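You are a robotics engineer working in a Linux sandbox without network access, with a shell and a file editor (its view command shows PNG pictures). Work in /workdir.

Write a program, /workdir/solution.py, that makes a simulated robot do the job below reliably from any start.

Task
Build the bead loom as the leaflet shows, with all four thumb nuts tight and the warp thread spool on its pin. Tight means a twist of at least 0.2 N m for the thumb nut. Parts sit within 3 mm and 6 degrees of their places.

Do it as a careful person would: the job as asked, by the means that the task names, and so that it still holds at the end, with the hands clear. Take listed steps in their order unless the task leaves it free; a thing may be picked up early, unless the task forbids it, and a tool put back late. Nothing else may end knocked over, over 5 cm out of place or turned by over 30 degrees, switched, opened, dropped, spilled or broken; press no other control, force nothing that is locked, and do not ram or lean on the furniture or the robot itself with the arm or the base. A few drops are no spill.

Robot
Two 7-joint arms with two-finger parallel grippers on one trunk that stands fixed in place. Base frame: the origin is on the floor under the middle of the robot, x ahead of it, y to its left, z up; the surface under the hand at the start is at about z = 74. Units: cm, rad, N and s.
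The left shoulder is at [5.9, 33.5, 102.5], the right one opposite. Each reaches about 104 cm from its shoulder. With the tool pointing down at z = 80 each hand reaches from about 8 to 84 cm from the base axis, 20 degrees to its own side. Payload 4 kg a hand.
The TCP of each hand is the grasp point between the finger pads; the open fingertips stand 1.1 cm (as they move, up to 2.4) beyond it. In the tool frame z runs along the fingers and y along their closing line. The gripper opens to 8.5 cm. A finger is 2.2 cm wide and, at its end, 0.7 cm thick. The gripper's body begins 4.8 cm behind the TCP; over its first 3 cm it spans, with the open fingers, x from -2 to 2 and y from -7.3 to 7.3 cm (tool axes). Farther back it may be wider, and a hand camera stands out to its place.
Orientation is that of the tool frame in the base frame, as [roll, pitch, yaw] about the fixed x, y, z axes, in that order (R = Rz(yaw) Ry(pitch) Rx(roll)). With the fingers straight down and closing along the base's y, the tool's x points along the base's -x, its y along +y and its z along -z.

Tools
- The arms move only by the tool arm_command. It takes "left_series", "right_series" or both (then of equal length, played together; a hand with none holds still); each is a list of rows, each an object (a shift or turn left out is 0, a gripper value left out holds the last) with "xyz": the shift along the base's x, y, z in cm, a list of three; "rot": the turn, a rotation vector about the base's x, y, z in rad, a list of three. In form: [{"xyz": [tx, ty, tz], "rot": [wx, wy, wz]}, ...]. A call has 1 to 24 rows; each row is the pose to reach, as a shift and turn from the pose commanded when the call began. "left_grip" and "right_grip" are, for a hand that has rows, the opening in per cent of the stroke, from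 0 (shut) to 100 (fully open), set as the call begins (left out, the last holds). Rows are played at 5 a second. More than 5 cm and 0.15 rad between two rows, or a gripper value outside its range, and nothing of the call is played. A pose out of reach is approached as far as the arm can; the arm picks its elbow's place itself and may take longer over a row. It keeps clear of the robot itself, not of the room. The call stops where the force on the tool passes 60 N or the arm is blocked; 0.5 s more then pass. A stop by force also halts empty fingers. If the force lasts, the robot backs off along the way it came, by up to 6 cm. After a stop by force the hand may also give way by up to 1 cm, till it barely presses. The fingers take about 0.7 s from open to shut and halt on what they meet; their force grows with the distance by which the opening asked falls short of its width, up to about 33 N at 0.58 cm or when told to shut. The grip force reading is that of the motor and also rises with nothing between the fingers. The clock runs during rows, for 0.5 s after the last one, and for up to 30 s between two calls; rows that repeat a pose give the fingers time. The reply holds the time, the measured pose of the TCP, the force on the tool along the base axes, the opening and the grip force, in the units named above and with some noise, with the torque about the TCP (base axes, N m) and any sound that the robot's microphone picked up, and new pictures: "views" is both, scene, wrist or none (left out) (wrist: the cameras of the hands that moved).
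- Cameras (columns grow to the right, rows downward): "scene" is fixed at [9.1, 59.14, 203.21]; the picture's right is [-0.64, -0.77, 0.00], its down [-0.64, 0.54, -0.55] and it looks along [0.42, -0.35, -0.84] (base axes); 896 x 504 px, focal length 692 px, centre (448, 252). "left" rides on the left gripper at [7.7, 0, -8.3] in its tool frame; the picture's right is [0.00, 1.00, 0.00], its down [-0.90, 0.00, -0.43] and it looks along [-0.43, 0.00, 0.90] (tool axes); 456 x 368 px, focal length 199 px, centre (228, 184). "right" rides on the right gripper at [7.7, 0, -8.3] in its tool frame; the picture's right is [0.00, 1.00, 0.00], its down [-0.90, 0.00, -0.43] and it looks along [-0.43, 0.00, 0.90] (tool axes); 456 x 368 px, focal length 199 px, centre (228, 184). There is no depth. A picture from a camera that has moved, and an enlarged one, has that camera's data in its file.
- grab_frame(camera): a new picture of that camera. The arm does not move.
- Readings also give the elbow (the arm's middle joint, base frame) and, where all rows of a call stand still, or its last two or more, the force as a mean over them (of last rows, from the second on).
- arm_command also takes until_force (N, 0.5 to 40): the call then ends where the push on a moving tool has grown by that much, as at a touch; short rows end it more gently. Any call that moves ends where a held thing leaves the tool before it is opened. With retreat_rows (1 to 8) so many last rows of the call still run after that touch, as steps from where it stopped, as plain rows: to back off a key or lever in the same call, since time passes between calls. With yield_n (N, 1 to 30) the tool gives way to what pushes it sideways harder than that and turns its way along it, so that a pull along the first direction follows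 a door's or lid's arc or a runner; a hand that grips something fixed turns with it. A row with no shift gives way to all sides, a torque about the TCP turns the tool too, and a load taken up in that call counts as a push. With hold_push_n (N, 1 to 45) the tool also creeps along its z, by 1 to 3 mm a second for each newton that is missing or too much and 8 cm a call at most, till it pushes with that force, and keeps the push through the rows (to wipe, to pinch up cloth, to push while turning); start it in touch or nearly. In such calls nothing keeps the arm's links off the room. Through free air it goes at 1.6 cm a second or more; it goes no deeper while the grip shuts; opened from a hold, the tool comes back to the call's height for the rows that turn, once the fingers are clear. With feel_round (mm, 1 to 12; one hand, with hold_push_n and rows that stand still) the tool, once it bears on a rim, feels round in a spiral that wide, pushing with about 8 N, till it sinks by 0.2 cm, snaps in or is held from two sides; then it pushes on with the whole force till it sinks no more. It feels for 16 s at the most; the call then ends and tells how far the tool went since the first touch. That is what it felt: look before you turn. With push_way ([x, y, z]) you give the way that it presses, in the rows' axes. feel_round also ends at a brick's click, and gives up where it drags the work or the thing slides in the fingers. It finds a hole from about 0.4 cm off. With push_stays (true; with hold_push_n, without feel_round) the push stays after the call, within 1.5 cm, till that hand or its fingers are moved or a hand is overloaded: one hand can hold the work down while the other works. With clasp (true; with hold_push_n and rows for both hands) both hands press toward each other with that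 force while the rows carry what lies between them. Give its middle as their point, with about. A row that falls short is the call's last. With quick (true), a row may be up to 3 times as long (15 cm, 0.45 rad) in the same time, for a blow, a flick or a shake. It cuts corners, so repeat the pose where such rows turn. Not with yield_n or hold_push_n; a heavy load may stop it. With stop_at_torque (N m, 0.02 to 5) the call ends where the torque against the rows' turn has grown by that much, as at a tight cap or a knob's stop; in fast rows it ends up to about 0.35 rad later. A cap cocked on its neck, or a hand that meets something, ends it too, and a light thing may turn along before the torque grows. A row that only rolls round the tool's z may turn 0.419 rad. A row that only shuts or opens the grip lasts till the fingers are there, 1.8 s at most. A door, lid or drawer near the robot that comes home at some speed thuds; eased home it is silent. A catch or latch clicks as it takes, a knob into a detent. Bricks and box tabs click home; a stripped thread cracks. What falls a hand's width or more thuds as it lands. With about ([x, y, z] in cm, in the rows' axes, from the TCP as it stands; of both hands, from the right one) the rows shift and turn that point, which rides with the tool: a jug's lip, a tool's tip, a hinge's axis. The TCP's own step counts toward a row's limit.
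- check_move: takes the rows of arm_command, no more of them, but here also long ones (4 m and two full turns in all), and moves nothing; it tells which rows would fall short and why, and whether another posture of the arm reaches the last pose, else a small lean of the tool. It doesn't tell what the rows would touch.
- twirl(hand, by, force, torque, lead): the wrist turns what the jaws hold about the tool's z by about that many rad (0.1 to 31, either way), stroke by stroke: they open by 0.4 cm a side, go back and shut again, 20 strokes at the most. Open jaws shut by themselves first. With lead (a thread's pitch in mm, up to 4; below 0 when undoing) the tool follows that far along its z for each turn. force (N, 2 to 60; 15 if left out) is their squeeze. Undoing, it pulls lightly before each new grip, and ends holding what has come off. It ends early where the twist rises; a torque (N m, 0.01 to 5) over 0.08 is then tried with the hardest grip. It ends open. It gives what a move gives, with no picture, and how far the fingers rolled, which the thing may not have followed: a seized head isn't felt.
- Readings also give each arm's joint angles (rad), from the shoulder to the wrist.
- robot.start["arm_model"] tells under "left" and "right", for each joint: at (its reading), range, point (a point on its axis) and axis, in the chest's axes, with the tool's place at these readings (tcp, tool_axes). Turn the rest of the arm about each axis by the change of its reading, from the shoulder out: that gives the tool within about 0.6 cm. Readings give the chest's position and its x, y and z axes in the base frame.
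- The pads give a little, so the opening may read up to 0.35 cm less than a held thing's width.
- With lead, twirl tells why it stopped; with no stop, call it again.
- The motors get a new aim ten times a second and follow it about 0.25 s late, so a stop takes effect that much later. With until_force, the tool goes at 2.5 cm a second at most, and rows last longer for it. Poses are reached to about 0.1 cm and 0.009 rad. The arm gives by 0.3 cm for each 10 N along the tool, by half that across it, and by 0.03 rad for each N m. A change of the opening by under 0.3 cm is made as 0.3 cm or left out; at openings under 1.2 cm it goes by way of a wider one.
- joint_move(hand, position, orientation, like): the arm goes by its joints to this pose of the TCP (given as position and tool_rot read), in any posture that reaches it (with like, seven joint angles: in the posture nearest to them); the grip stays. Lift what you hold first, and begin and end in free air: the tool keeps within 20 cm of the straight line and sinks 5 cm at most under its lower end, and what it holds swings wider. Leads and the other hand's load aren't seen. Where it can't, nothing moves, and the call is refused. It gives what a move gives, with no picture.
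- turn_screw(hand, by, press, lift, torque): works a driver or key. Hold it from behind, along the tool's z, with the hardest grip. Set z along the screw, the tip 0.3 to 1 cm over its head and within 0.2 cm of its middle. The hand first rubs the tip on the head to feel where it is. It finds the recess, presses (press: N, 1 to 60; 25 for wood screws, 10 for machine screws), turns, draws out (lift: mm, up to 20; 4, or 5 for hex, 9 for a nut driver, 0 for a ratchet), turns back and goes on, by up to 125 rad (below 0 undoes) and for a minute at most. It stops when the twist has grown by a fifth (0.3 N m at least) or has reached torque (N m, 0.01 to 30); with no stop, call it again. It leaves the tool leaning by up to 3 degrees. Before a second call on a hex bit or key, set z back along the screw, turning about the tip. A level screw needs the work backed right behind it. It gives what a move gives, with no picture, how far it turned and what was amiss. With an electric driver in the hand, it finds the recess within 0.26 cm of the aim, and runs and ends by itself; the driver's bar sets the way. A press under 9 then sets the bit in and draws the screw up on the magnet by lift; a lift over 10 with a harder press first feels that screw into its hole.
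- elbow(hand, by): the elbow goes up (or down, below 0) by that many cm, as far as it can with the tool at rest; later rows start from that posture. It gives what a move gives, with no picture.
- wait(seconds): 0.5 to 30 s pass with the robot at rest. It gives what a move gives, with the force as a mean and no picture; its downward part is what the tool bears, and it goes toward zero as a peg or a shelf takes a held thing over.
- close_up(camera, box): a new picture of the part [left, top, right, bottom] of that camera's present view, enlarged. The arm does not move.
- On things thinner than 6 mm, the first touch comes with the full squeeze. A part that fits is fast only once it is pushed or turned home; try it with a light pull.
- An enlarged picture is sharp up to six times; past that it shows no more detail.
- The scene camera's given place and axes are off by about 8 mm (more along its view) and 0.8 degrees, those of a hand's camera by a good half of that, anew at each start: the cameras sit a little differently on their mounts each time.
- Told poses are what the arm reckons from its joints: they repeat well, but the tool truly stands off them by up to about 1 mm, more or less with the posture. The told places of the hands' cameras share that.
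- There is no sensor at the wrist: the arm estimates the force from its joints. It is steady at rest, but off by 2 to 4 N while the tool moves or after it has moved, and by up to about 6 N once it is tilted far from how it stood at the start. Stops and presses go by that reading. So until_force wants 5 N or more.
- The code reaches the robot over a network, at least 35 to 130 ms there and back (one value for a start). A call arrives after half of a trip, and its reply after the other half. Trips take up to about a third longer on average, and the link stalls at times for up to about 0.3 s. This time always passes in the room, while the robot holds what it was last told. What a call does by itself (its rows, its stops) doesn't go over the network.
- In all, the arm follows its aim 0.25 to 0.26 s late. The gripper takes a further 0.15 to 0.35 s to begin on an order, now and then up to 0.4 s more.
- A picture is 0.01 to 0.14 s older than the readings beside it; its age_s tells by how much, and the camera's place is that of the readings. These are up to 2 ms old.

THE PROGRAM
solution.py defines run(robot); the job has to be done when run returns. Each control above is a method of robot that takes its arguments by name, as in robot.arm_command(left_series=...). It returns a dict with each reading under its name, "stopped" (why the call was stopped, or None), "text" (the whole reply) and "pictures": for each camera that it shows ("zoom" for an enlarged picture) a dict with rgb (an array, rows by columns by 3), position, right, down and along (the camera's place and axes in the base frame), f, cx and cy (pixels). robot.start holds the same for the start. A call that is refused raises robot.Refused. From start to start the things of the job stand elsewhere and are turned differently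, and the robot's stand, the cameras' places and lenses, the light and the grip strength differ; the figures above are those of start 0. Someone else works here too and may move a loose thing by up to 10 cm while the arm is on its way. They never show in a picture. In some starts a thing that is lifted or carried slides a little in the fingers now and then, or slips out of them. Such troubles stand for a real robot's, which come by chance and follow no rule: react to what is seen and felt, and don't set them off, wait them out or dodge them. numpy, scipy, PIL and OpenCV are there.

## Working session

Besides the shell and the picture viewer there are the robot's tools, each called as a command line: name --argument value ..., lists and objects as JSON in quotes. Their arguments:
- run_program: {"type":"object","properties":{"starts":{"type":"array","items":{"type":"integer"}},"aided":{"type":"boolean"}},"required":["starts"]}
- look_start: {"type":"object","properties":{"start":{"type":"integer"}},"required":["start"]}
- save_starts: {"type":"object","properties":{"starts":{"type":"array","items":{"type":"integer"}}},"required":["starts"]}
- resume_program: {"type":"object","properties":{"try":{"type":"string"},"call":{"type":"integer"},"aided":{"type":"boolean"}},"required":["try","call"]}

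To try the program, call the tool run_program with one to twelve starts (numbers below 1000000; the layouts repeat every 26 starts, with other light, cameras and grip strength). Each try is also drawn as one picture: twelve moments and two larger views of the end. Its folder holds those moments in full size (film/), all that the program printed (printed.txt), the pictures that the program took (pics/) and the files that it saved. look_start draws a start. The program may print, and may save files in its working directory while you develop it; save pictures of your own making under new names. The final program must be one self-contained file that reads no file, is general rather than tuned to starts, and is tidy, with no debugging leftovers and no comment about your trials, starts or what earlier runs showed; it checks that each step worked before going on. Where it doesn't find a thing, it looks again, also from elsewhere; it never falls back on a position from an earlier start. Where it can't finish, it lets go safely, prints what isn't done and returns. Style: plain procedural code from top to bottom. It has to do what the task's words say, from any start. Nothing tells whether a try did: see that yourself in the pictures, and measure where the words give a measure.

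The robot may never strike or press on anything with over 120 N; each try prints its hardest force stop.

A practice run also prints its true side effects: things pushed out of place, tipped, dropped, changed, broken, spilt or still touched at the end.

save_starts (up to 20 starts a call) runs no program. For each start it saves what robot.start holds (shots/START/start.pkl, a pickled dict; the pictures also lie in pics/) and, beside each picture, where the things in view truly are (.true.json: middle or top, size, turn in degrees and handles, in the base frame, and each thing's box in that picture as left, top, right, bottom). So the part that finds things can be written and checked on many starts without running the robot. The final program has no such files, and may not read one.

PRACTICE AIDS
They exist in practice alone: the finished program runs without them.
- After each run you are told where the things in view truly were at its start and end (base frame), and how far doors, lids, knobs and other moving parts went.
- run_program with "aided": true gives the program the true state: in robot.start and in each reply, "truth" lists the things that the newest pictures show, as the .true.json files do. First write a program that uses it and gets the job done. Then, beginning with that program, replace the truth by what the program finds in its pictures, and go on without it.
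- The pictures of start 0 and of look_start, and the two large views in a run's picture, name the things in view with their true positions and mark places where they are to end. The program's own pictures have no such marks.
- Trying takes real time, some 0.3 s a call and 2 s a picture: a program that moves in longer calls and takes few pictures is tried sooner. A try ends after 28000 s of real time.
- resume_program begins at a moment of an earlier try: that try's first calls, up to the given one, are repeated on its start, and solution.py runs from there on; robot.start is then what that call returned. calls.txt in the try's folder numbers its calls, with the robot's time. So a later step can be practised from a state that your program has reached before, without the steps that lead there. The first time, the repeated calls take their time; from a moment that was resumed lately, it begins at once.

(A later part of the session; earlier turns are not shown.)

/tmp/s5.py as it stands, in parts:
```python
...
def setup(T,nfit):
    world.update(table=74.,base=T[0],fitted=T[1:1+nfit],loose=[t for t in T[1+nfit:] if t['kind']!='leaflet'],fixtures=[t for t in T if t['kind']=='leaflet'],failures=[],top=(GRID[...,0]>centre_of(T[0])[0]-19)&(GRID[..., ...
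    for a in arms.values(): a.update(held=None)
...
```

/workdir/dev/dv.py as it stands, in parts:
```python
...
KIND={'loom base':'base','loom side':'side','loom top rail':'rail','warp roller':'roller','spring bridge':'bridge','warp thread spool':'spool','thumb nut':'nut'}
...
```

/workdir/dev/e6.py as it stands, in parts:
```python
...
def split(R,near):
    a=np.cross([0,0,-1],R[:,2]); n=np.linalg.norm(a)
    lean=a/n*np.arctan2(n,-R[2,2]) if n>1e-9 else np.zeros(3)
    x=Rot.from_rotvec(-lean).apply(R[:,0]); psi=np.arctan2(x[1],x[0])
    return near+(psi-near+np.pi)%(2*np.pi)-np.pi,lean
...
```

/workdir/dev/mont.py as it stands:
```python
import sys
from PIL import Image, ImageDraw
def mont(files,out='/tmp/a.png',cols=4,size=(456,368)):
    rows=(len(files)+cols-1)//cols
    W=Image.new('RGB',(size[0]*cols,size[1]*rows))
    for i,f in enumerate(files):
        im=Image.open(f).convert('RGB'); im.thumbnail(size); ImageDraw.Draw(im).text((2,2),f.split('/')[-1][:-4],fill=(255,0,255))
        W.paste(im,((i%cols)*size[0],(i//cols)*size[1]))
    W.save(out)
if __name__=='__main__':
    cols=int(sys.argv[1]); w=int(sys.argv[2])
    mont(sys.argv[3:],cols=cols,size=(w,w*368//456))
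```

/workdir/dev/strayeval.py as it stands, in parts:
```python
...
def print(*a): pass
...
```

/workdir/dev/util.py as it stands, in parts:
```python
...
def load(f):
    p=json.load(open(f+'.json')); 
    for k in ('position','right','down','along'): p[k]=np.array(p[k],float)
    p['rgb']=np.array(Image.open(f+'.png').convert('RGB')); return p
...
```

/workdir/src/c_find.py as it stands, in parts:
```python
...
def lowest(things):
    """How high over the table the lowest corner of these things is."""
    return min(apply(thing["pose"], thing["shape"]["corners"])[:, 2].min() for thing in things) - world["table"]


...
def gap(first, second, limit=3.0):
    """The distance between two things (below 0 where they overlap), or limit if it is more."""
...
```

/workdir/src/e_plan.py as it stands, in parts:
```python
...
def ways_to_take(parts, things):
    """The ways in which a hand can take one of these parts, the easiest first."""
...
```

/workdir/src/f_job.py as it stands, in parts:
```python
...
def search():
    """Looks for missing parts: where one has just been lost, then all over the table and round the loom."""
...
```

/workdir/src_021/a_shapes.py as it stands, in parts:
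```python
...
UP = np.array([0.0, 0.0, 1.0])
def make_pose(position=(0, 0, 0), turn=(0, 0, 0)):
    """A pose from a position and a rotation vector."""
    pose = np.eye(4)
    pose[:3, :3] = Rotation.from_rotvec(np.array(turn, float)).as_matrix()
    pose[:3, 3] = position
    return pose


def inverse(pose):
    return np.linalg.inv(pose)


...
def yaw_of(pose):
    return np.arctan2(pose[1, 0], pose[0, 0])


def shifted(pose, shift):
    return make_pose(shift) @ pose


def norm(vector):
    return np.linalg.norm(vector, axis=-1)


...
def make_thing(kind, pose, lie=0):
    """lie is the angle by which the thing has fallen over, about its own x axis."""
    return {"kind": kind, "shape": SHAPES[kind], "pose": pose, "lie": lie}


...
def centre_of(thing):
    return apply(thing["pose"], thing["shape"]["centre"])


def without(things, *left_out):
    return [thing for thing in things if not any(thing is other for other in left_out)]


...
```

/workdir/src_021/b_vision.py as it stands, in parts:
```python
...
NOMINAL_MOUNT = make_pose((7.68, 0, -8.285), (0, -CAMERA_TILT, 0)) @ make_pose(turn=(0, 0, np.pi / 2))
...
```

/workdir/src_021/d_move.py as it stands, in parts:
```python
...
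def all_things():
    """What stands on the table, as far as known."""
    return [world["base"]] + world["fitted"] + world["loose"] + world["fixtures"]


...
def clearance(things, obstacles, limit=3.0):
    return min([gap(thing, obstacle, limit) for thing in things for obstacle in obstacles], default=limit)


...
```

View /tmp/a.png

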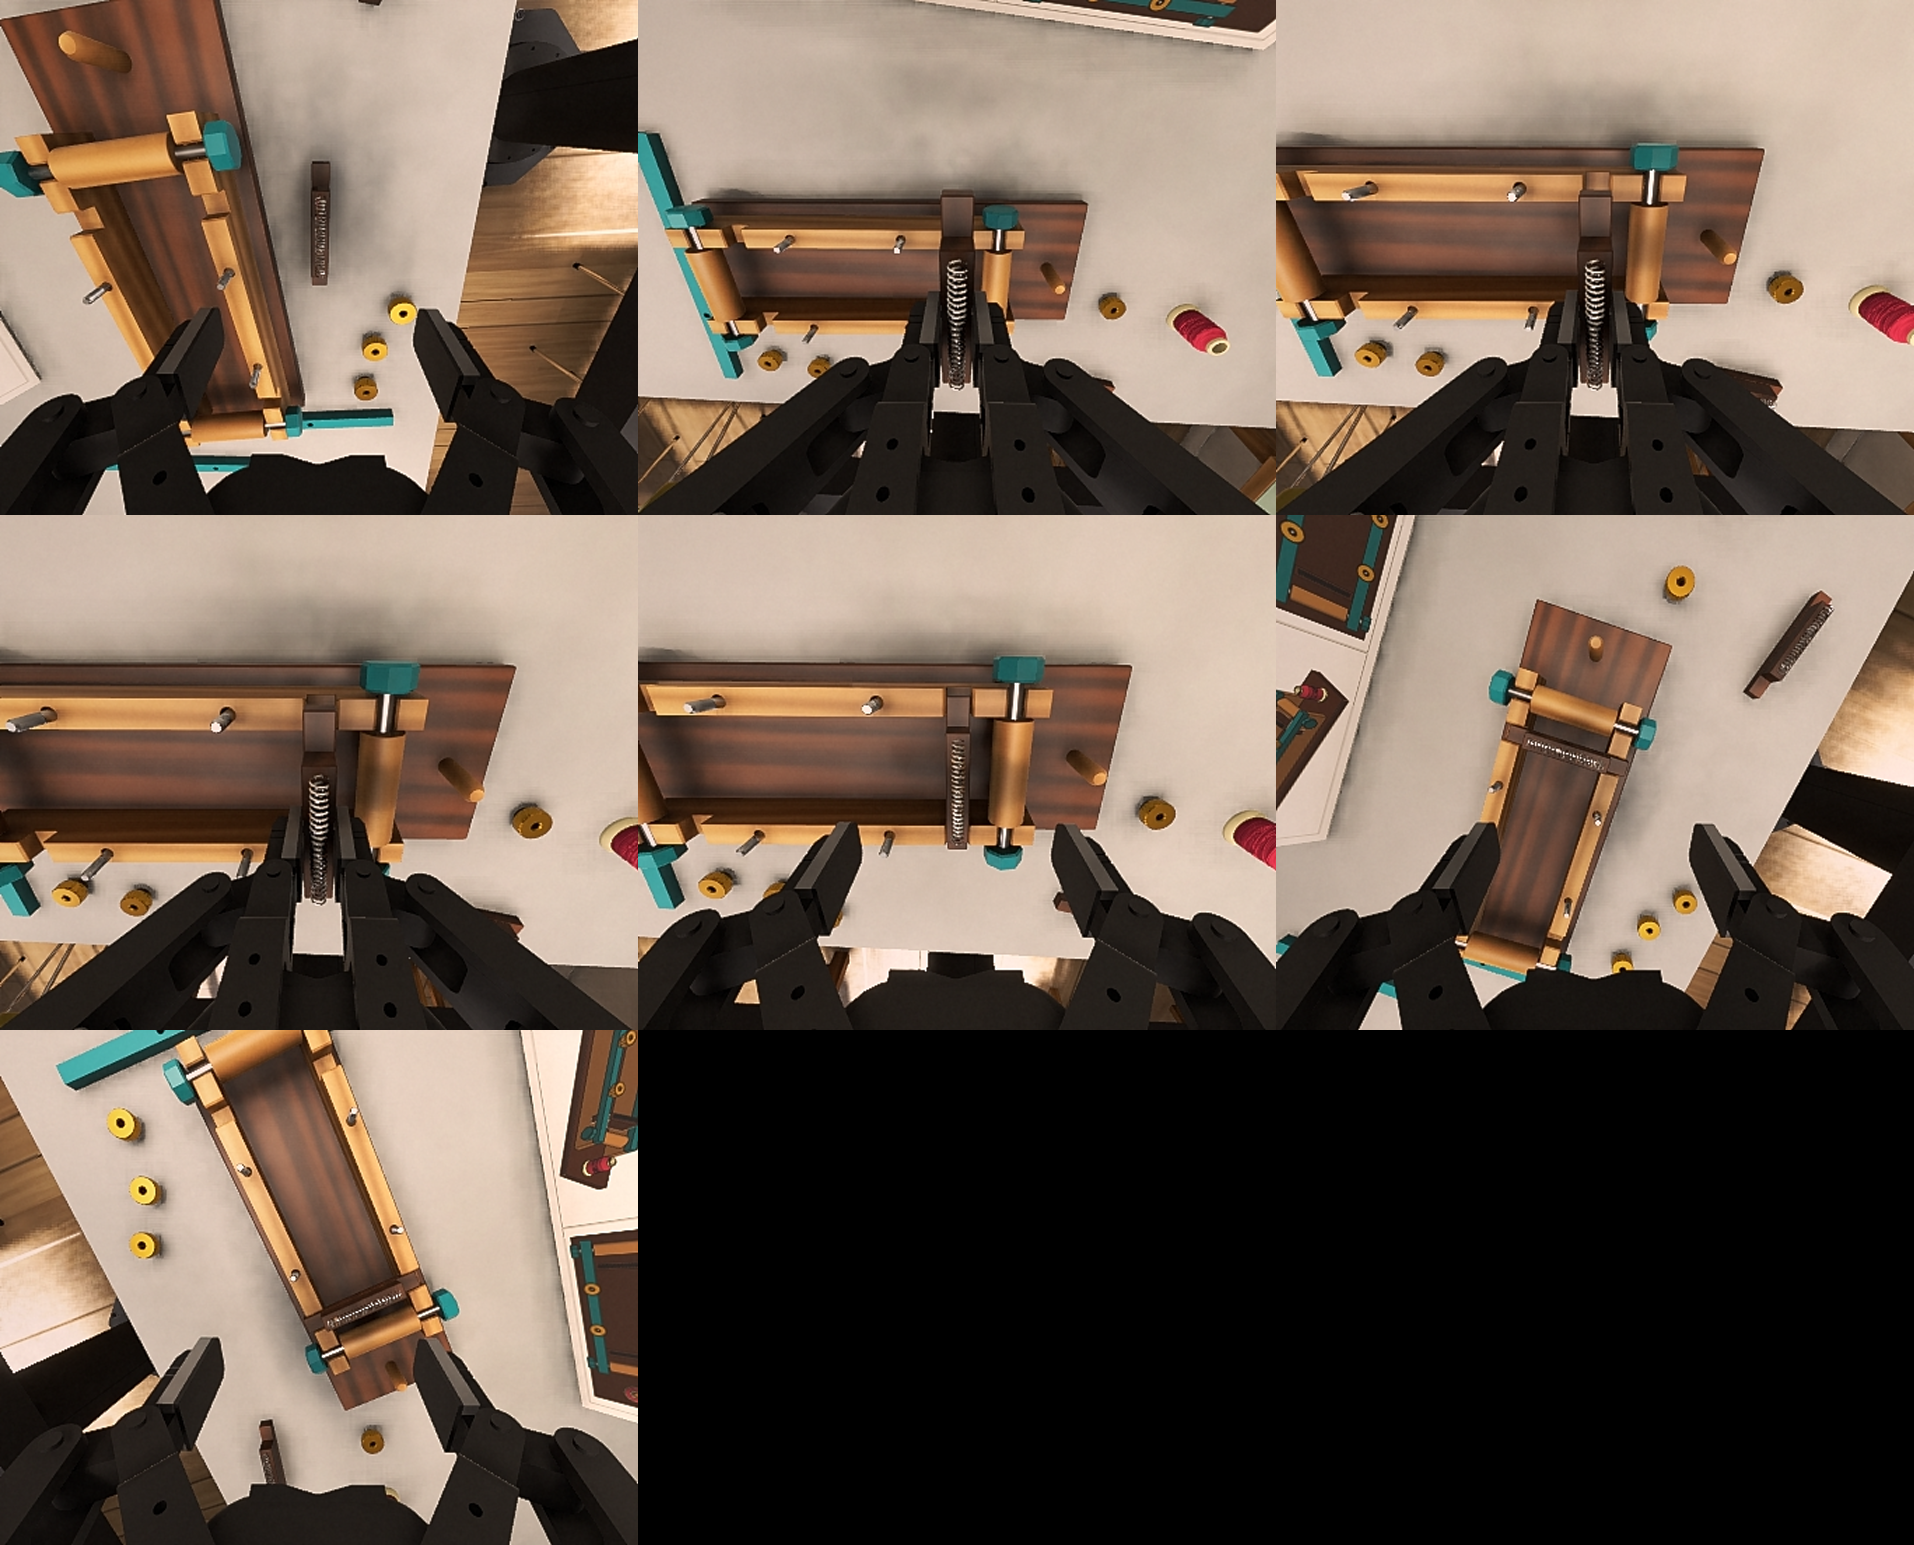

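```bash
cd /workdir; grep -B1 -h "SLID" runs/01[3-9]*/log.txt runs/02*/log.txt 2>/dev/null | grep -c SLID; for f in runs/01[3-9]*/log.txt runs/02*/log.txt; do awk -v f=$f '/ fit |relay/{k=$3" "$4" "$5} /held/{h=$0} /SLID/{print f, k, h}' $f; done | cut -c1-190
```

```text
8
runs/013_start27/log.txt fit nut left [403 984]    held 0.76 0.92 [ 0.073 -0.197] -0.068 [0.198 0.18  0.077] w 2.6
runs/013_start31/log.txt fit nut right [363 1172]    held 0.64 0.91 [-0.058  0.18 ] -0.041 [0.204 0.185 0.083] w 2.55
runs/013_start42/log.txt fit bridge right [152 327]    held 0.54 0.69 [-0.001  0.067] 0.031 [0.089 0.154 0.033] w 1.41
runs/015_start40/log.txt fit bridge left [164 335]    held 0.48 0.71 [ 0.076 -0.618] -0.003 [0.089 0.191 0.037] w 1.41
runs/015_start43/log.txt fit bridge right [177 363]    held 0.35 0.59 [-0.144 -0.585] -0.124 [0.064 0.369 0.079] w 1.4
runs/020_start40/log.txt fit bridge left [698 1547]    held 0.61 0.76 [ 0.043 -0.523] 0.004 [0.089 0.197 0.04 ] w 1.41
runs/023_start40/log.txt fit bridge left [362 783]    held 0.54 0.75 [0.437 0.348] 0.060 [0.068 0.144 0.034] w 1.41
runs/023_start40/log.txt fit rail left [1023 2144]    held 0.81 0.97 [-0.022 -0.227] -0.065 [0.098 0.083 0.008] w 1.6
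```

```bash
cd /workdir; for f in runs/01[3-9]*/log.txt runs/02*/log.txt; do awk -v f=$f '/ fit |relay/{k=$4} /held/{print f, k, $0}' $f; done | python3 -c "
import sys,re,numpy as np,collections
D=collections.defaultdict(list)
for l in sys.stdin:
    m=re.search(r'^(\S+) (\w+) .*held ([\d.]+) ([\d.]+) \[([^\]]*)\] (\S+)',l)
    if m: D[m[2]].append([float(m[3]),float(m[4])]+[float(x) for x in m[5].split()]+[float(m[6])])
np.set_printoptions(precision=2,suppress=True,linewidth=170)
for k,v in D.items():
    v=np.array(v); print(k,len(v),'kept pct',np.percentile(v[:,0],[1,5,25,50]),'gain',np.percentile(v[:,1]-v[:,0],[50,90,97,99,100]),'dx',np.percentile(abs(v[:,2]),[50,90,97,99,100]),'dz',np.percentile(abs(v[:,3]),[50,90,99]))
"; for f in runs/01[3-9]*/log.txt runs/02*/log.txt; do awk -v f=$f '/ fit /{k=$4} /seated/{if(k=="bridge")print f, k, $0}' $f; done | cut -c1-150
```

```text
left 9 kept pct [0.13 0.17 0.24 0.41] gain [0.02 0.14 0.18 0.19 0.2 ] dx [0.04 0.2  0.4  0.46 0.49] dz [0.06 0.16 0.19]
side 244 kept pct [0.64 0.69 0.78 0.86] gain [0.01 0.06 0.08 0.09 0.11] dx [0.12 0.36 0.49 0.54 0.64] dz [0.17 0.39 0.56]
roller 247 kept pct [0.74 0.78 0.89 0.92] gain [0.01 0.05 0.11 0.19 0.22] dx [0.04 0.09 0.12 0.15 0.18] dz [0.05 0.12 0.22]
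bridge 195 kept pct [0.35 0.41 0.54 0.65] gain [0.02 0.11 0.16 0.23 0.25] dx [0.05 0.16 0.34 0.49 0.81] dz [0.09 0.29 0.59]
rail 289 kept pct [0.84 0.9  0.95 0.96] gain [0.   0.01 0.08 0.13 0.16] dx [0.04 0.09 0.14 0.18 0.23] dz [0.08 0.19 0.32]
right 21 kept pct [0.38 0.41 0.5  0.55] gain [0.03 0.09 0.13 0.14 0.14] dx [0.04 0.06 0.06 0.06 0.06] dz [0.04 0.07 0.09]
nut 273 kept pct [0.43 0.77 0.86 0.89] gain [0.   0.05 0.08 0.11 0.27] dx [0.06 0.14 0.18 0.21 0.25] dz [0.07 0.16 0.24]
spool 56 kept pct [0.59 0.66 0.76 0.81] gain [0.01 0.05 0.06 0.09 0.12] dx [0.05 0.12 0.14 0.16 0.17] dz [0.09 0.17 0.29]
runs/013_start26/log.txt bridge [198 406]    seated 0.85 [ 0.122  0.045 -0.036] [ 0.007  0.005 -0.006]
runs/013_start26/log.txt bridge [219 439]    seated 0.71 [ 0.116  0.093 -0.047] [-0.002 -0.002  0.002]
runs/013_start27/log.txt bridge [191 415]    seated 0.88 [ 0.037  0.032 -0.113] [ 0.002 -0.002  0.009]
runs/013_start27/log.txt bridge [216 459]    seated 0.78 [ 0.042  0.001 -0.042] [-0.008 -0.001  0.006]
runs/013_start29/log.txt bridge [160 337]    seated 0.84 [ 0.142 -0.063  0.153] [-0.001  0.005 -0.012]
runs/013_start29/log.txt bridge [182 372]    seated 0.72 [-0.013  0.047  0.145] [ 0.009  0.005 -0.013]
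runs/013_start31/log.txt bridge [179 378]    seated 0.79 [ 0.051 -0.098 -0.001] [ 0.005 -0.002  0.003]
runs/013_start31/log.txt bridge [200 411]    seated 0.83 [0.114 0.039 0.209] [ 0.002 -0.     0.003]
runs/013_start33/log.txt bridge [205 409]    seated 0.88 [ 0.099 -0.023  0.125] [-0.003  0.008 -0.008]
runs/013_start33/log.txt bridge [226 442]    seated 0.88 [-0.025  0.022  0.024] [-0.004  0.001 -0.006]
runs/013_start35/log.txt bridge [153 326]    seated 0.90 [ 0.165 -0.022  0.081] [-0.008  0.008  0.013]
runs/013_start35/log.txt bridge [178 373]    seated 0.84 [ 0.081 -0.076  0.04 ] [-0.002  0.005 -0.001]
runs/013_start36/log.txt bridge [184 389]    seated 0.66 [-0.059 -0.057  0.045] [-0.005  0.003  0.009]
runs/013_start36/log.txt bridge [205 426]    seated 0.78 [ 0.223 -0.06   0.327] [-0.005  0.001  0.003]
runs/013_start36/log.txt bridge [209 438]    seated 0.87 [ 0.096 -0.017  0.13 ] [-0.005  0.006  0.011]
runs/013_start40/log.txt bridge [163 339]    seated 0.81 [0.158 0.073 0.034] [ 0.008 -0.001  0.005]
runs/013_start40/log.txt bridge [184 373]    seated 0.82 [0.18  0.056 0.028] [-0.003  0.004  0.003]
runs/013_start41/log.txt bridge [156 323]    seated 0.79 [ 0.024 -0.051  0.004] [ 0.002 -0.002  0.01 ]
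runs/013_start41/log.txt bridge [178 358]    seated 0.92 [ 0.149 -0.007  0.081] [0.003 0.004 0.005]
runs/013_start42/log.txt bridge [159 337]    seated 0.86 [0.075 0.042 0.122] [0.004 0.009 0.003]
runs/013_start42/log.txt bridge [184 382]    seated 0.82 [0.079 0.084 0.164] [0.003 0.009 0.009]
runs/013_start43/log.txt bridge [212 454]    seated 0.78 [ 0.071  0.009 -0.019] [ 0.009 -0.001  0.003]
runs/013_start43/log.txt bridge [233 486]    seated 0.71 [0.205 0.042 0.292] [-0.003  0.001 -0.015]
runs/013_start43/log.txt bridge [237 496]    seated 0.83 [0.08  0.065 0.052] [-0.004  0.006 -0.019]
runs/015_start27/log.txt bridge [183 391]    seated 0.84 [-0.025  0.079  0.   ] [0.    0.    0.003]
runs/015_start27/log.txt bridge [204 424]    seated 0.88 [-0.05   0.027 -0.   ] [-0.     0.     0.007]
runs/015_start30/log.txt bridge [196 416]    seated 0.81 [0.013 0.03  0.   ] [0.    0.    0.002]
runs/015_start30/log.txt bridge [218 450]    seated 0.78 [0.003 0.049 0.   ] [0.   0.   0.01]
runs/015_start31/log.txt bridge [249 538]    seated 0.85 [0.003 0.013 0.   ] [-0.    -0.     0.009]
runs/015_start31/log.txt bridge [270 571]    seated 0.83 [0.034 0.028 0.   ] [-0.     0.     0.005]
runs/015_start36/log.txt bridge [176 362]    seated 0.83 [ 0.048 -0.016 -0.   ] [-0.    -0.    -0.003]
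runs/015_start36/log.txt bridge [197 401]    seated 0.84 [ 0.023 -0.045  0.   ] [ 0.    -0.    -0.013]
runs/015_start37/log.txt bridge [151 312]    seated 0.71 [-0.207 -0.029  0.   ] [ 0.     0.    -0.008]
runs/015_start37/log.txt bridge [172 346]    seated 0.93 [ 0.016 -0.008  0.   ] [-0.    0.   -0.01]
runs/015_start40/log.txt bridge [152 313]    seated 0.70 [0.114 0.006 0.   ] [ 0.     0.    -0.011]
runs/015_start40/log.txt bridge [173 348]    seated 0.78 [0.072 0.023 0.   ] [-0.     0.     0.004]
runs/015_start43/log.txt bridge [167 344]    seated 0.67 [ 0.014 -0.078  0.   ] [-0.     0.    -0.001]
runs/015_start43/log.txt bridge [208 417]    seated 0.37 [ 0.086 -0.075  0.   ] [-0.    -0.     0.009]
runs/015_start43/log.txt bridge [212 427]    seated 0.73 [ 0.11  -0.071  0.   ] [-0.   -0.    0.01]
runs/015_start47/log.txt bridge [263 510]    seated 0.79 [0.056 0.046 0.   ] [0.    0.    0.007]
runs/015_start47/log.txt bridge [285 547]    seated 0.88 [ 0.01  -0.009  0.   ] [ 0.    -0.     0.013]
runs/020_start27/log.txt bridge [828 1802]    seated 0.86 [0.011 0.002 0.   ] [ 0.    -0.     0.015]
runs/020_start27/log.txt bridge [921 1994]    seated 0.83 [ 0.025 -0.041  0.   ] [ 0.    -0.    -0.015]
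runs/020_start40/log.txt bridge [781 1691]    seated 0.61 [0.183 0.08  0.   ] [0.    0.    0.007]
runs/020_start43/log.txt bridge [554 1218]    seated 0.70 [ 0.072  0.071 -0.   ] [ 0.    -0.     0.013]
runs/021_start36/log.txt bridge [183 393]    seated 0.75 [-0.047 -0.09   0.   ] [-0.     0.    -0.008]
runs/021_start36/log.txt bridge [204 431]    seated 0.86 [ 0.051 -0.088  0.   ] [-0.     0.     0.001]
runs/021_start57/log.txt bridge [193 412]    seated 0.77 [0.027 0.058 0.   ] [0.    0.    0.008]
runs/021_start57/log.txt bridge [214 446]    seated 0.71 [-0.057 -0.022  0.   ] [-0.     0.    -0.016]
runs/021_start66/log.txt bridge [152 338]    seated 0.77 [-0.17  -0.099  0.   ] [ 0.    -0.    -0.014]
runs/021_start66/log.txt bridge [173 373]    seated 0.83 [0.046 0.031 0.   ] [ 0.     0.    -0.007]
runs/021_start72/log.txt bridge [174 367]    seated 0.64 [0.045 0.078 0.   ] [0.    0.    0.001]
runs/021_start72/log.txt bridge [195 402]    seated 0.64 [0.009 0.102 0.   ] [-0.    -0.     0.003]
runs/022_start27/log.txt bridge [438 978]    seated 0.89 [-0.047 -0.005  0.   ] [ 0.    -0.     0.007]
runs/022_start27/log.txt bridge [563 1234]    seated 0.73 [ 0.141 -0.03   0.   ] [ 0.  0. -0.]
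runs/022_start33/log.txt bridge [459 1000]    seated 0.91 [-0.075  0.044 -0.   ] [-0.    -0.    -0.006]
runs/022_start33/log.txt bridge [634 1352]    seated 0.90 [ 0.123 -0.001  0.   ] [ 0.    -0.    -0.017]
runs/022_start35/log.txt bridge [394 899]    seated 0.86 [0.07  0.029 0.   ] [0.    0.    0.004]
runs/022_start35/log.txt bridge [533 1186]    seated 0.78 [-0.015  0.039  0.   ] [ 0.     0.    -0.009]
runs/023_start37/log.txt bridge [399 852]    seated 0.71 [ 0.012 -0.1    0.   ] [ 0.     0.    -0.003]
runs/023_start37/log.txt bridge [482 1019]    seated 0.85 [ 0.068 -0.039 -0.   ] [-0.   -0.   -0.01]
runs/023_start40/log.txt bridge [371 798]    seated 0.75 [-0.416 -0.006  0.   ] [ 0.     0.    -0.006]
runs/023_start40/log.txt bridge [375 808]    seated 0.75 [ 0.09  -0.038  0.   ] [-0.     0.     0.004]
runs/023_start40/log.txt bridge [460 982]    seated 0.74 [0.03  0.015 0.   ] [-0.    0.   -0.01]
runs/023_start43/log.txt bridge [404 828]    seated 0.90 [0.045 0.016 0.   ] [-0.   -0.   -0.01]
runs/023_start43/log.txt bridge [423 858]    seated 0.73 [ 0.07  -0.019 -0.   ] [ 0.    -0.    -0.005]
```

```bash
cd /workdir; cat > /tmp/v2.py <<'E'
exec(open('dev/dv.py').read())
import gc
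NAME={v:k for k,v in KIND.items()}
for run in sorted(glob.glob('runs/01[3-9]*')+glob.glob('runs/02*')):
    try: L,g=pickle.load(open(run+'/looks.pkl','rb'))
    except Exception as e: continue
    prev=None; n=0; out=[]
    for l in L:
        if not l['held'] or not l['truth']: prev=None; continue
        p=l['pic']; cam=np.eye(4); cam[:3,:3]=np.stack([p['right'],p['down'],p['along']],1); cam[:3,3]=p['position']
        tool=cam@inverse(NOMINAL_MOUNT); k=l['held'][0]
        th=make_thing(k,tool@l['held'][1]); c=centre_of(th)
        T=[t for t in l['truth'] if t['name']==NAME[k]]
        if not T: continue
        t=min(T,key=lambda t:norm(t['centre']-c))
        d=(t['centre']-c)@th['pose'][:3,:3]
        if abs(th['pose'][2,2])<0.98: continue
        n+=1
        if abs(d[0])>.2 or abs(d[2])>.3 or (k!='roller' and t.get('tilt',0)>2): out.append((l['n'],k,d.round(2).tolist(),t.get('tilt')))
    print(run,n,out); del L; gc.collect()
E
python3 /tmp/v2.py
```

```text
runs/013_start26 40 []
runs/013_start27 60 [(205, 'bridge', [-0.23, 0.04, 0.08], 0)]
runs/013_start29 57 [(127, 'roller', [0.25, -0.1, 0.01], 0), (129, 'roller', [0.23, -0.12, 0.08], 0)]
runs/013_start31 42 []
runs/013_start33 41 []
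runs/013_start35 43 []
runs/013_start36 45 [(119, 'roller', [-0.21, -0.01, 0.07], 0), (383, 'nut', [6.63, 8.61, -10.37], 0)]
runs/013_start37 3 []
runs/013_start40 43 []
runs/013_start41 29 []
runs/013_start42 29 [(53, 'side', [0.0, 0.03, 0.31], 0), (241, 'rail', [-0.0, 0.01, 0.31], 0), (259, 'rail', [0.02, 0.03, 0.32], 0)]
runs/013_start43 51 [(53, 'side', [0.09, -0.03, -0.52], 0), (55, 'side', [0.0, -0.06, -0.46], 0), (57, 'side', [0.08, -0.03, -0.46], 0), (69, 'side', [0.01, -0.09, -0.76], 1), (81, 'side', [0.0, -0.03, -0.73], 0), (94, 'side', [-0.11, 0.02, -0.62], 0)]
runs/015_start27 41 [(193, 'bridge', [-0.24, 0.07, 0.12], 0), (195, 'bridge', [-0.23, -0.03, 0.06], 0)]
runs/015_start30 41 [(252, 'rail', [0.08, 0.1, -0.06], 5)]
runs/015_start31 52 [(57, 'side', [0.03, 0.01, -0.49], 0), (69, 'side', [-0.05, 0.07, -0.48], 1), (82, 'side', [-0.03, -0.02, -0.4], 0), (112, 'side', [0.07, 0.04, -0.51], 0), (125, 'side', [-0.0, -0.08, -0.37], 0), (242, 'bridge', [-0.16, 0.05, -0.31], 1)]
runs/015_start36 43 []
runs/015_start37 42 [(183, 'rail', [-0.2, 0.01, 0.07], 0), (185, 'rail', [-0.21, 0.01, 0.01], 0), (204, 'rail', [-0.1, 0.04, 0.05], 4), (218, 'rail', [-0.22, 0.05, -0.0], 0), (222, 'rail', [-0.2, 0.03, 0.0], 0), (482, 'nut', [0.2, 0.04, -0.01], 0)]
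runs/015_start40 39 [(162, 'bridge', [0.03, -0.03, -0.67], 1), (164, 'bridge', [0.08, -0.07, -0.71], 1)]
runs/015_start43 41 [(57, 'side', [0.03, -0.08, -0.32], 0), (177, 'bridge', [0.04, 0.03, -1.19], 3), (182, 'bridge', [0.25, -0.05, -0.64], 4)]
runs/015_start47 45 []
runs/020_start27 29 [(212, 'side', [0.08, -0.11, -0.07], 6)]
runs/020_start33 33 []
runs/020_start35 43 []
runs/020_start37 3 [(128, 'side', [-0.2, 0.02, 0.05], 0)]
runs/020_start40 26 [(698, 'bridge', [0.07, -0.1, -0.6], 1), (702, 'bridge', [-0.06, -0.03, -0.01], 3), (715, 'bridge', [0.12, -0.05, 0.25], 17), (729, 'bridge', [0.09, -0.1, 0.21], 17), (754, 'bridge', [-0.02, -0.03, 0.13], 3)]
runs/020_start43 18 [(241, 'side', [-0.08, -0.04, 0.02], 6)]
runs/021_start36 41 []
runs/021_start57 43 [(87, 'side', [-0.02, -0.04, -0.39], 0), (663, 'spool', [0.2, 0.1, 0.09], 0)]
runs/021_start66 39 [(55, 'side', [-0.25, -0.08, -0.01], 0), (59, 'side', [-0.2, -0.04, -0.02], 0), (120, 'roller', [-0.28, 0.08, 0.08], 0), (124, 'roller', [-0.25, 0.09, 0.09], 0), (204, 'rail', [-0.21, -0.06, 0.03], 0), (206, 'rail', [-0.25, -0.0, 0.1], 0), (208, 'rail', [-0.25, -0.04, 0.01], 0)]
runs/021_start72 40 []
runs/022_start27 36 [(120, 'side', [-0.06, 0.01, -0.4], 0), (122, 'side', [-0.02, -0.02, -0.41], 0), (124, 'side', [-0.13, -0.03, -0.34], 0), (193, 'roller', [-0.2, -0.0, 0.03], 0), (429, 'bridge', [-0.21, 0.01, 0.02], 0), (431, 'bridge', [-0.26, -0.03, 0.06], 0), (517, 'bridge', [-1.01, -0.03, -0.12], 1), (752, 'nut', [0.12, -0.34, 0.0], 53)]
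runs/022_start33 34 [(170, 'side', [-0.01, -0.04, -0.03], 6), (783, 'nut', [0.06, -0.39, -0.03], 127)]
runs/022_start35 34 [(594, 'rail', [-0.02, -0.0, 0.09], 176), (608, 'rail', [0.06, 0.02, -0.02], 180), (610, 'rail', [0.06, -0.02, -0.03], 180), (612, 'rail', [0.04, 0.02, 0.01], 180)]
runs/022_start37 14 []
runs/022_start40 3 []
runs/022_start43 3 []
runs/023_start27 4 []
runs/023_start37 25 [(85, 'side', [-0.22, -0.0, 0.0], 0), (89, 'side', [-0.22, 0.05, 0.06], 0), (194, 'side', [0.13, -0.07, -0.03], 6), (231, 'side', [-0.23, -0.01, 0.05], 0), (233, 'side', [-0.23, 0.08, -0.05], 0), (438, 'bridge', [0.28, -0.07, 0.08], 0), (522, 'rail', [-0.25, -0.03, 0.03], 0), (524, 'rail', [-0.23, -0.02, 0.06], 0)]
runs/023_start40 70 [(152, 'side', [0.04, -0.29, -0.23], 3), (322, 'bridge', [0.26, -0.05, -0.05], 3), (616, 'rail', [-0.0, -0.0, -0.18], 4), (629, 'rail', [0.09, -0.0, -0.14], 4), (659, 'rail', [0.14, -0.05, 0.11], 4), (672, 'rail', [0.06, -0.05, 0.07], 4), (702, 'rail', [0.06, -0.01, 0.07], 4), (715, 'rail', [0.06, 0.0, 0.1], 4), (745, 'rail', [0.13, -0.06, 0.09], 4), (758, 'rail', [0.13, -0.01, 0.1], 4), (788, 'rail', [0.1, -0.04, 0.08], 4), (801, 'rail', [0.02, 0.02, 0.06], 4), (835, 'rail', [0.07, 0.05, 0.13], 4), (848, 'rail', [0.04, 0.03, 0.1], 4), (878, 'rail', [0.06, 0.08, 0.09], 4), (891, 'rail', [0.04, 0.08, 0.05], 4), (980, 'rail', [0.09, -0.09, 0.32], 4), (993, 'rail', [0.06, -0.06, 0.27], 4), (1023, 'rail', [-0.07, -0.01, -0.26], 4), (1036, 'rail', [0.0, -0.02, -0.22], 7)]
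runs/023_start43 27 [(85, 'side', [-0.05, -0.01, -0.4], 0), (87, 'side', [0.03, -0.03, -0.38], 0), (89, 'side', [-0.0, 0.02, -0.4], 0), (547, 'rail', [0.05, 0.18, 0.1], 9)]
```

```bash
cd /workdir; cat /tmp/s7.py; cat dev/ed.py; python3 dev/mont.py 2 950 runs/023_start37/film/11_*.png runs/023_start27/film/11_*.png; ls /tmp/*.png | head
```

```text
exec(open('/tmp/s5.py').read().split('for run,c,yaw')[0])
run,c,yaw=('022_start40',(73.375,14.72),1.68)
L,g=pickle.load(open('/workdir/runs/%s/looks.pkl'%run,'rb')); l=L[-1]
setup([make_thing(*t) for t in l['things']],l['nfit'])
part=make_thing('side',make_pose((*c,0),yaw*UP)@resting('side',np.pi/2),np.pi/2)
obstacles=all_things()
print([(t['kind'],centre_of(t).round(1),round(gap(part,t,5),2)) for t in obstacles if gap(part,t,5)<5])
def moved(shift): return dict(part, pose=shifted(part["pose"], shift))
room = min(clearance([moved(0.4 * UP)], obstacles), 0.3) - 0.1
for length, angle in product((1.2, 2.5, 5, 9, 15,22), yaw_of(part["pose"]) + np.arange(12) * np.pi / 6):
    shift = length * np.array([np.cos(angle), np.sin(angle), 0])
    way = [moved(share * shift + 0.4 * UP) for share in np.linspace(0.1, 1.1, 8)]
    if clearance(way, obstacles) < room: continue
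    print(shift,[any(ways_to_take([moved(share * shift)], obstacles)) for share in (0.7, 1)])
world['loose'].append(part)
nb=[p for p in without(world['loose'],part) if gap(p,part)<2.2]
q=plan_relay(nb); print(q['part']['kind'],q['put']['pose'][:2,3]); q['part']['pose']=q['put']['pose']
print(plan_relay([part]) is not None); q=plan_slide(part); print(q and q['shift'])
def sub(f,a,b,n=1):
    s=open(f).read(); assert s.count(a)>=1,(f,a); open(f,'w').write(s.replace(a,b,n))
def cut(f,start,end,new):
    s=open(f).read(); i=s.index(start); j=s.index(end,i) if end else len(s); open(f,'w').write(s[:i]+new+s[j:])
import glob
A,B,C,D,E,F=[(glob.glob('/workdir/src/%s_*.py'%k)+[None])[0] for k in 'abcdef']
/tmp/a.png
/tmp/b.png
/tmp/m0.png
/tmp/m12.png
/tmp/m18.png
/tmp/m24.png
/tmp/m6.png
```

```bash
cd /workdir; cat dev/mont.py; cat dev/drops.py
```

```text
import sys
from PIL import Image, ImageDraw
def mont(files,out='/tmp/a.png',cols=4,size=(456,368)):
    rows=(len(files)+cols-1)//cols
    W=Image.new('RGB',(size[0]*cols,size[1]*rows))
    for i,f in enumerate(files):
        im=Image.open(f).convert('RGB'); im.thumbnail(size); ImageDraw.Draw(im).text((2,2),f.split('/')[-1][:-4],fill=(255,0,255))
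        W.paste(im,((i%cols)*size[0],(i//cols)*size[1]))
    W.save(out)
if __name__=='__main__':
    cols=int(sys.argv[1]); w=int(sys.argv[2])
    mont(sys.argv[3:],cols=cols,size=(w,w*368//456))

_insert = insert; _drops = {'side': 1, 'roller': 2, 'bridge': 2, 'rail': 1, 'nut': 2, 'spool': 1}; _rng = np.random.default_rng(int(_tm.time() * 1000) % 100000); _just = {}
TIGHT_AIM = 0
STEPS[4] = ('nut', STEPS[4][1][1:2], STEPS[4][2])
_NAME = {'side': 'loom side', 'rail': 'loom top rail', 'roller': 'warp roller', 'bridge': 'spring bridge', 'spool': 'warp thread spool', 'nut': 'thumb nut'}
def insert(hand, seat, entry):
    arm = arms[hand]; kind = arm['held']['kind']; key = (kind, len(world['fitted']))
    if _drops[kind] > 0 and (key not in _just or kind == 'nut'):
        _just[key] = 1; _drops[kind] -= 1
        top = overhead(kind, world['base']['pose'] @ seat, arm['grasp'])
        for _ in range(50):
            d = np.r_[_rng.uniform(-4, 4, 2), _rng.uniform(0, 3)] + 0.3 * (centre_of(world['base']) - (world['base']['pose'] @ seat)[:3, 3]) * (1, 1, 0)
            tool = make_pose(top[:3, 3] + d, _rng.uniform(-0.5, 0.5) * UP) @ shifted(top, -top[:3, 3])
            if strain(hand, tool) < np.inf and clearance(moving_things(hand, tool), world['fixtures']) > 2.5: break
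        travel(hand, tool)
        arm['held'] = None; set_opening(hand, arm['width'] + 1.5); call('wait', seconds=1.5); look(hand)
        world['lost_near'] = arm['tool'][:3, 3]; world['plan'] = None
        print('DROP', kind, [(t['centre'], t['yaw'], t.get('tilt')) for t in _S['last'].get('truth') or [] if t['name'] == _NAME[kind] and norm(np.array(t['centre'][:2]) - arm['tool'][:2, 3]) < 22])
        raise Trouble('dropped on purpose')
    return _insert(hand, seat, entry)
```

View /tmp/a.png

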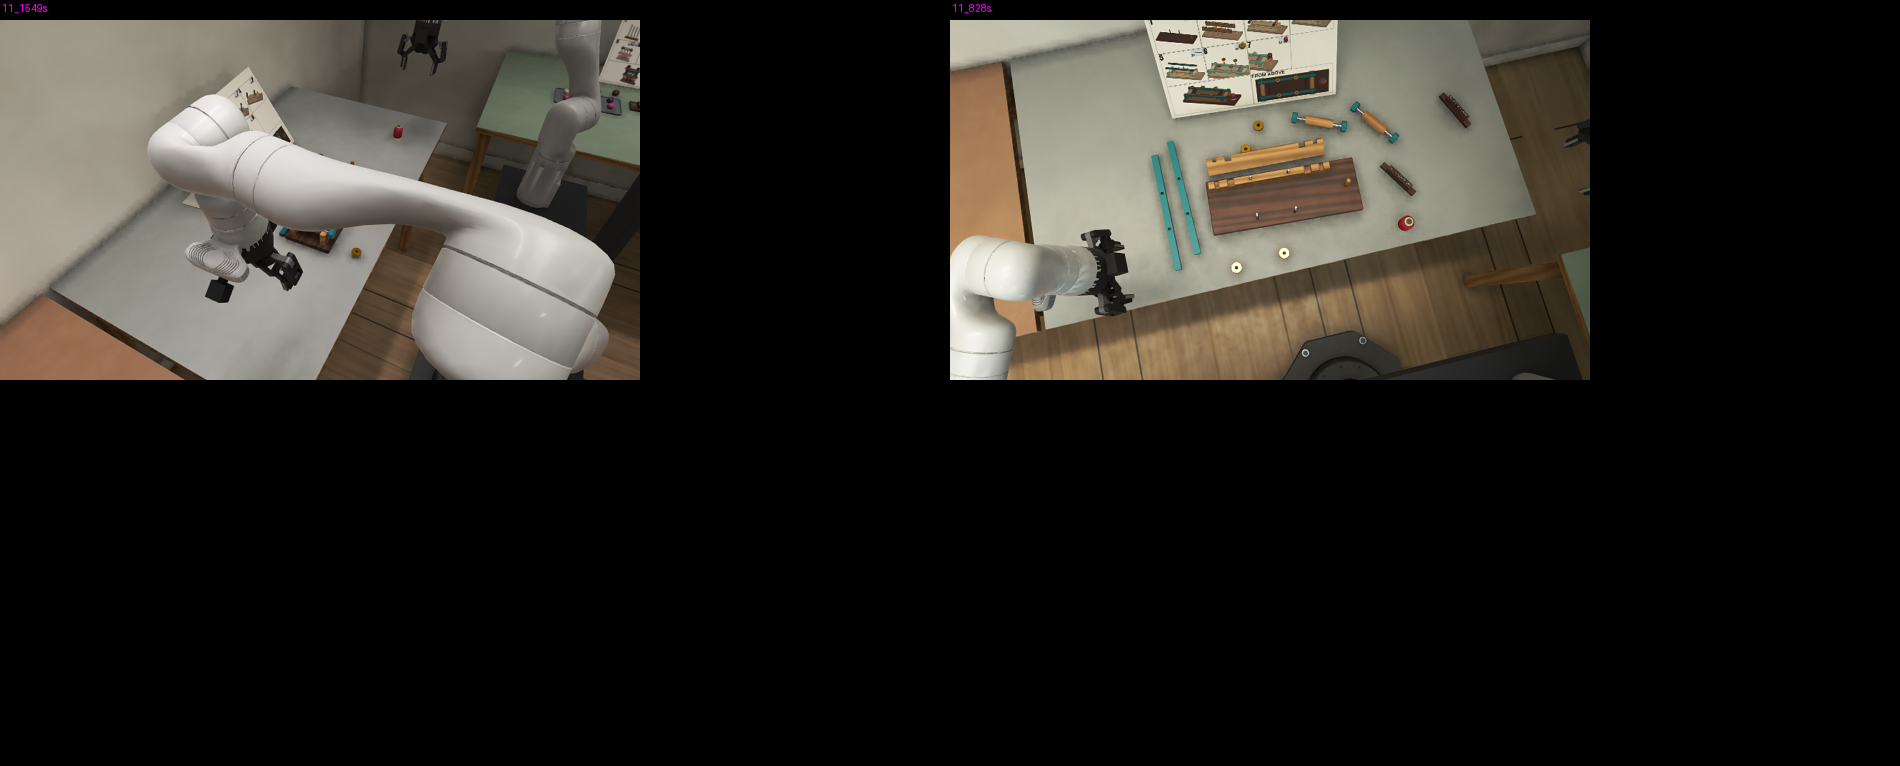

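```bash
cd /workdir; cat /tmp/s5.py
```

```text
exec(open('/workdir/dev/dv.py').read())
for f in sorted(glob.glob('/workdir/src/[d-z]_*.py')): exec(compile(open(f).read(),f,'exec'))
def setup(T,nfit):
    world.update(table=74.,base=T[0],fitted=T[1:1+nfit],loose=[t for t in T[1+nfit:] if t['kind']!='leaflet'],fixtures=[t for t in T if t['kind']=='leaflet'],failures=[],top=(GRID[...,0]>centre_of(T[0])[0]-19)&(GRID[...,1]<64)&(GRID[...,1]>-54))
    for a in arms.values(): a.update(held=None)
for run,c,yaw in (('022_start40',(73.375,14.72),1.68),('022_start43',(77.37,16.7),1.82)):
    L,g=pickle.load(open('/workdir/runs/%s/looks.pkl'%run,'rb')); l=L[-1]
    setup([make_thing(*t) for t in l['things']],l['nfit'])
    part=make_thing('side',make_pose((*c,0),yaw*UP)@resting('side',np.pi/2),np.pi/2); world['loose'].append(part)
    for k in range(4):
        t0=time.time(); p=plan_relay([part],world['base']['pose']@STEPS[0][1][0])
        if p: print('relay',p['hand'],p['grasp']['cost'],p['grasp']['lie'],time.time()-t0); break
        p=plan_slide(part); print(centre_of(part),p and (p['hand'],p['shift']),time.time()-t0)
        if not p: break
        part['pose']=shifted(part['pose'],p['shift'])

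c=loadcase('/tmp/st/022_start37_0332.pkl'); setup(c['T'],4)
B=world['base']['pose']
for kind,lie,xy,yaw in (('bridge',np.pi/2,(-0.6,0.5),2.93),('bridge',np.pi/2,(0,1.9),0),('bridge',np.pi/2,(2,0),0.3),('nut',0,(6.5,2.3),0),('nut',np.pi,(7,0),0),('nut',0,(4.5,2.4),0)):
    p=make_thing(kind,B@make_pose((*xy,1.78-74),yaw*UP)@resting(kind,lie),lie); world['loose'].append(p)
    for k in range(2):
        t0=time.time(); q=plan_relay([p])
        if q: print(kind,xy,'relay',q['hand'],q['grasp']['cost'],q['grasp']['lie'],time.time()-t0); break
        q=plan_slide(p); print(kind,xy,q and (q['hand'],inverse(B)[:3,:3]@q['shift']),time.time()-t0)
        if not q: break
        p['pose']=shifted(p['pose'],q['shift'])
    world['loose'].pop()
```

```bash
cd /workdir; cat > /tmp/s8.py <<'E'
exec(open('/tmp/s5.py').read().split('for run,c,yaw')[0])
def case(run):
    L,g=pickle.load(open('/workdir/runs/%s/looks.pkl'%run,'rb')); l=L[-1]
    setup([make_thing(*t) for t in l['things']],l['nfit'])
def diag(part):
    obstacles=without(all_things(),part)
    print([(t['kind'],centre_of(t).round(1),round(gap(part,t,5),2)) for t in obstacles if gap(part,t,5)<5])
    def moved(shift): return dict(part, pose=shifted(part["pose"], shift))
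    room = min(clearance([moved(0.4 * UP)], obstacles), 0.3) - 0.1
    for length, angle in product((1.2, 2.5, 5, 9, 15,22), yaw_of(part["pose"]) + np.arange(12) * np.pi / 6):
        shift = length * np.array([np.cos(angle), np.sin(angle), 0])
        way = [moved(share * shift + 0.4 * UP) for share in np.linspace(0.1, 1.1, 8)]
        if clearance(way, obstacles) < room: continue
        print(shift,[any(ways_to_take([moved(share * shift)], obstacles)) for share in (0.7, 1)])
case('023_start37'); part=make_thing('rail',make_pose((66.95,0.6,74),1.61*UP)); diag(part)
case('023_start27'); p=make_pose((73.47,12.05,75.64),1.53*UP)@make_pose(turn=(1.09,0,0))@make_pose((0,0,-2)); part=make_thing('side',p,1.09); print(lowest([part])); diag(part)
E
python3 /tmp/s8.py
```

```text
[('base', array([59.2, -2.9, 78.1]), np.float64(0.36)), ('side', array([63.6,  0.1, 77.8]), np.float64(1.66)), ('roller', array([ 59.6, -12.6,  79.3]), np.float64(2.85)), ('roller', array([58.7, 12.4, 79.3]), np.float64(2.85)), ('bridge', array([59.5, -9.3, 80.3]), np.float64(3.4)), ('bridge', array([58.8,  9.1, 80.3]), np.float64(3.4)), ('rail', array([63.6,  0.1, 80.4]), np.float64(4.6)), ('nut', array([72.5, -8.8, 74.8]), np.float64(3.13))]
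[-0.047  1.199  0.   ] [False, False]
[ 0.047 -1.199  0.   ] [False, False]
[ 0.64  -1.015  0.   ] [False, False]
[ 1.062 -0.559  0.   ] [False, False]
[1.199 0.047 0.   ] [False, False]
[1.015 0.64  0.   ] [False, False]
[0.559 1.062 0.   ] [False, False]
[-0.098  2.498  0.   ] [False, False]
[ 0.098 -2.498  0.   ] [False, False]
[ 1.334 -2.114  0.   ] [False, False]
[ 2.212 -1.164  0.   ] [False, True]
[2.498 0.098 0.   ] [True, True]
[2.114 1.334 0.   ] [False, True]
[1.164 2.212 0.   ] [False, False]
[-0.196  4.996  0.   ] [False, True]
[ 0.196 -4.996  0.   ] [False, False]
[ 2.668 -4.229  0.   ] [True, True]
[2.328 4.425 0.   ] [True, True]
[-0.353  8.993  0.   ] [True, True]
[ 0.353 -8.993  0.   ] [False, False]
[-0.588 14.988  0.   ] [True, True]
[  0.588 -14.988   0.   ] [False, True]
[ 6.985 13.274  0.   ] [True, True]
[-0.862 21.983  0.   ] [True, True]
[  0.862 -21.983   0.   ] [True, True]
[10.245 19.469  0.   ] [True, True]
0.005727734689813246
[('base', array([62.9,  9.9, 78.1]), np.float64(1.19)), ('side', array([67.6, 12.5, 77.8]), np.float64(2.12)), ('nut', array([82. , 12. , 74.8]), np.float64(3.95)), ('nut', array([76.5, 16.4, 74.8]), np.float64(-0.0)), ('roller', array([79.4, -3.2, 75.3]), np.float64(2.99))]
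[0.049 1.199 0.   ] [False, False]
[-0.557  1.063  0.   ] [False, False]
[-1.014  0.642  0.   ] [False, False]
[-1.199  0.049  0.   ] [False, False]
[-1.063 -0.557  0.   ] [False, False]
[-0.642 -1.014  0.   ] [False, False]
[-0.049 -1.199  0.   ] [False, False]
[0.102 2.498 0.   ] [False, False]
[-0.102 -2.498  0.   ] [False, False]
[0.204 4.996 0.   ] [False, False]
[-0.204 -4.996  0.   ] [False, False]
[-0.367 -8.993  0.   ] [False, True]
```

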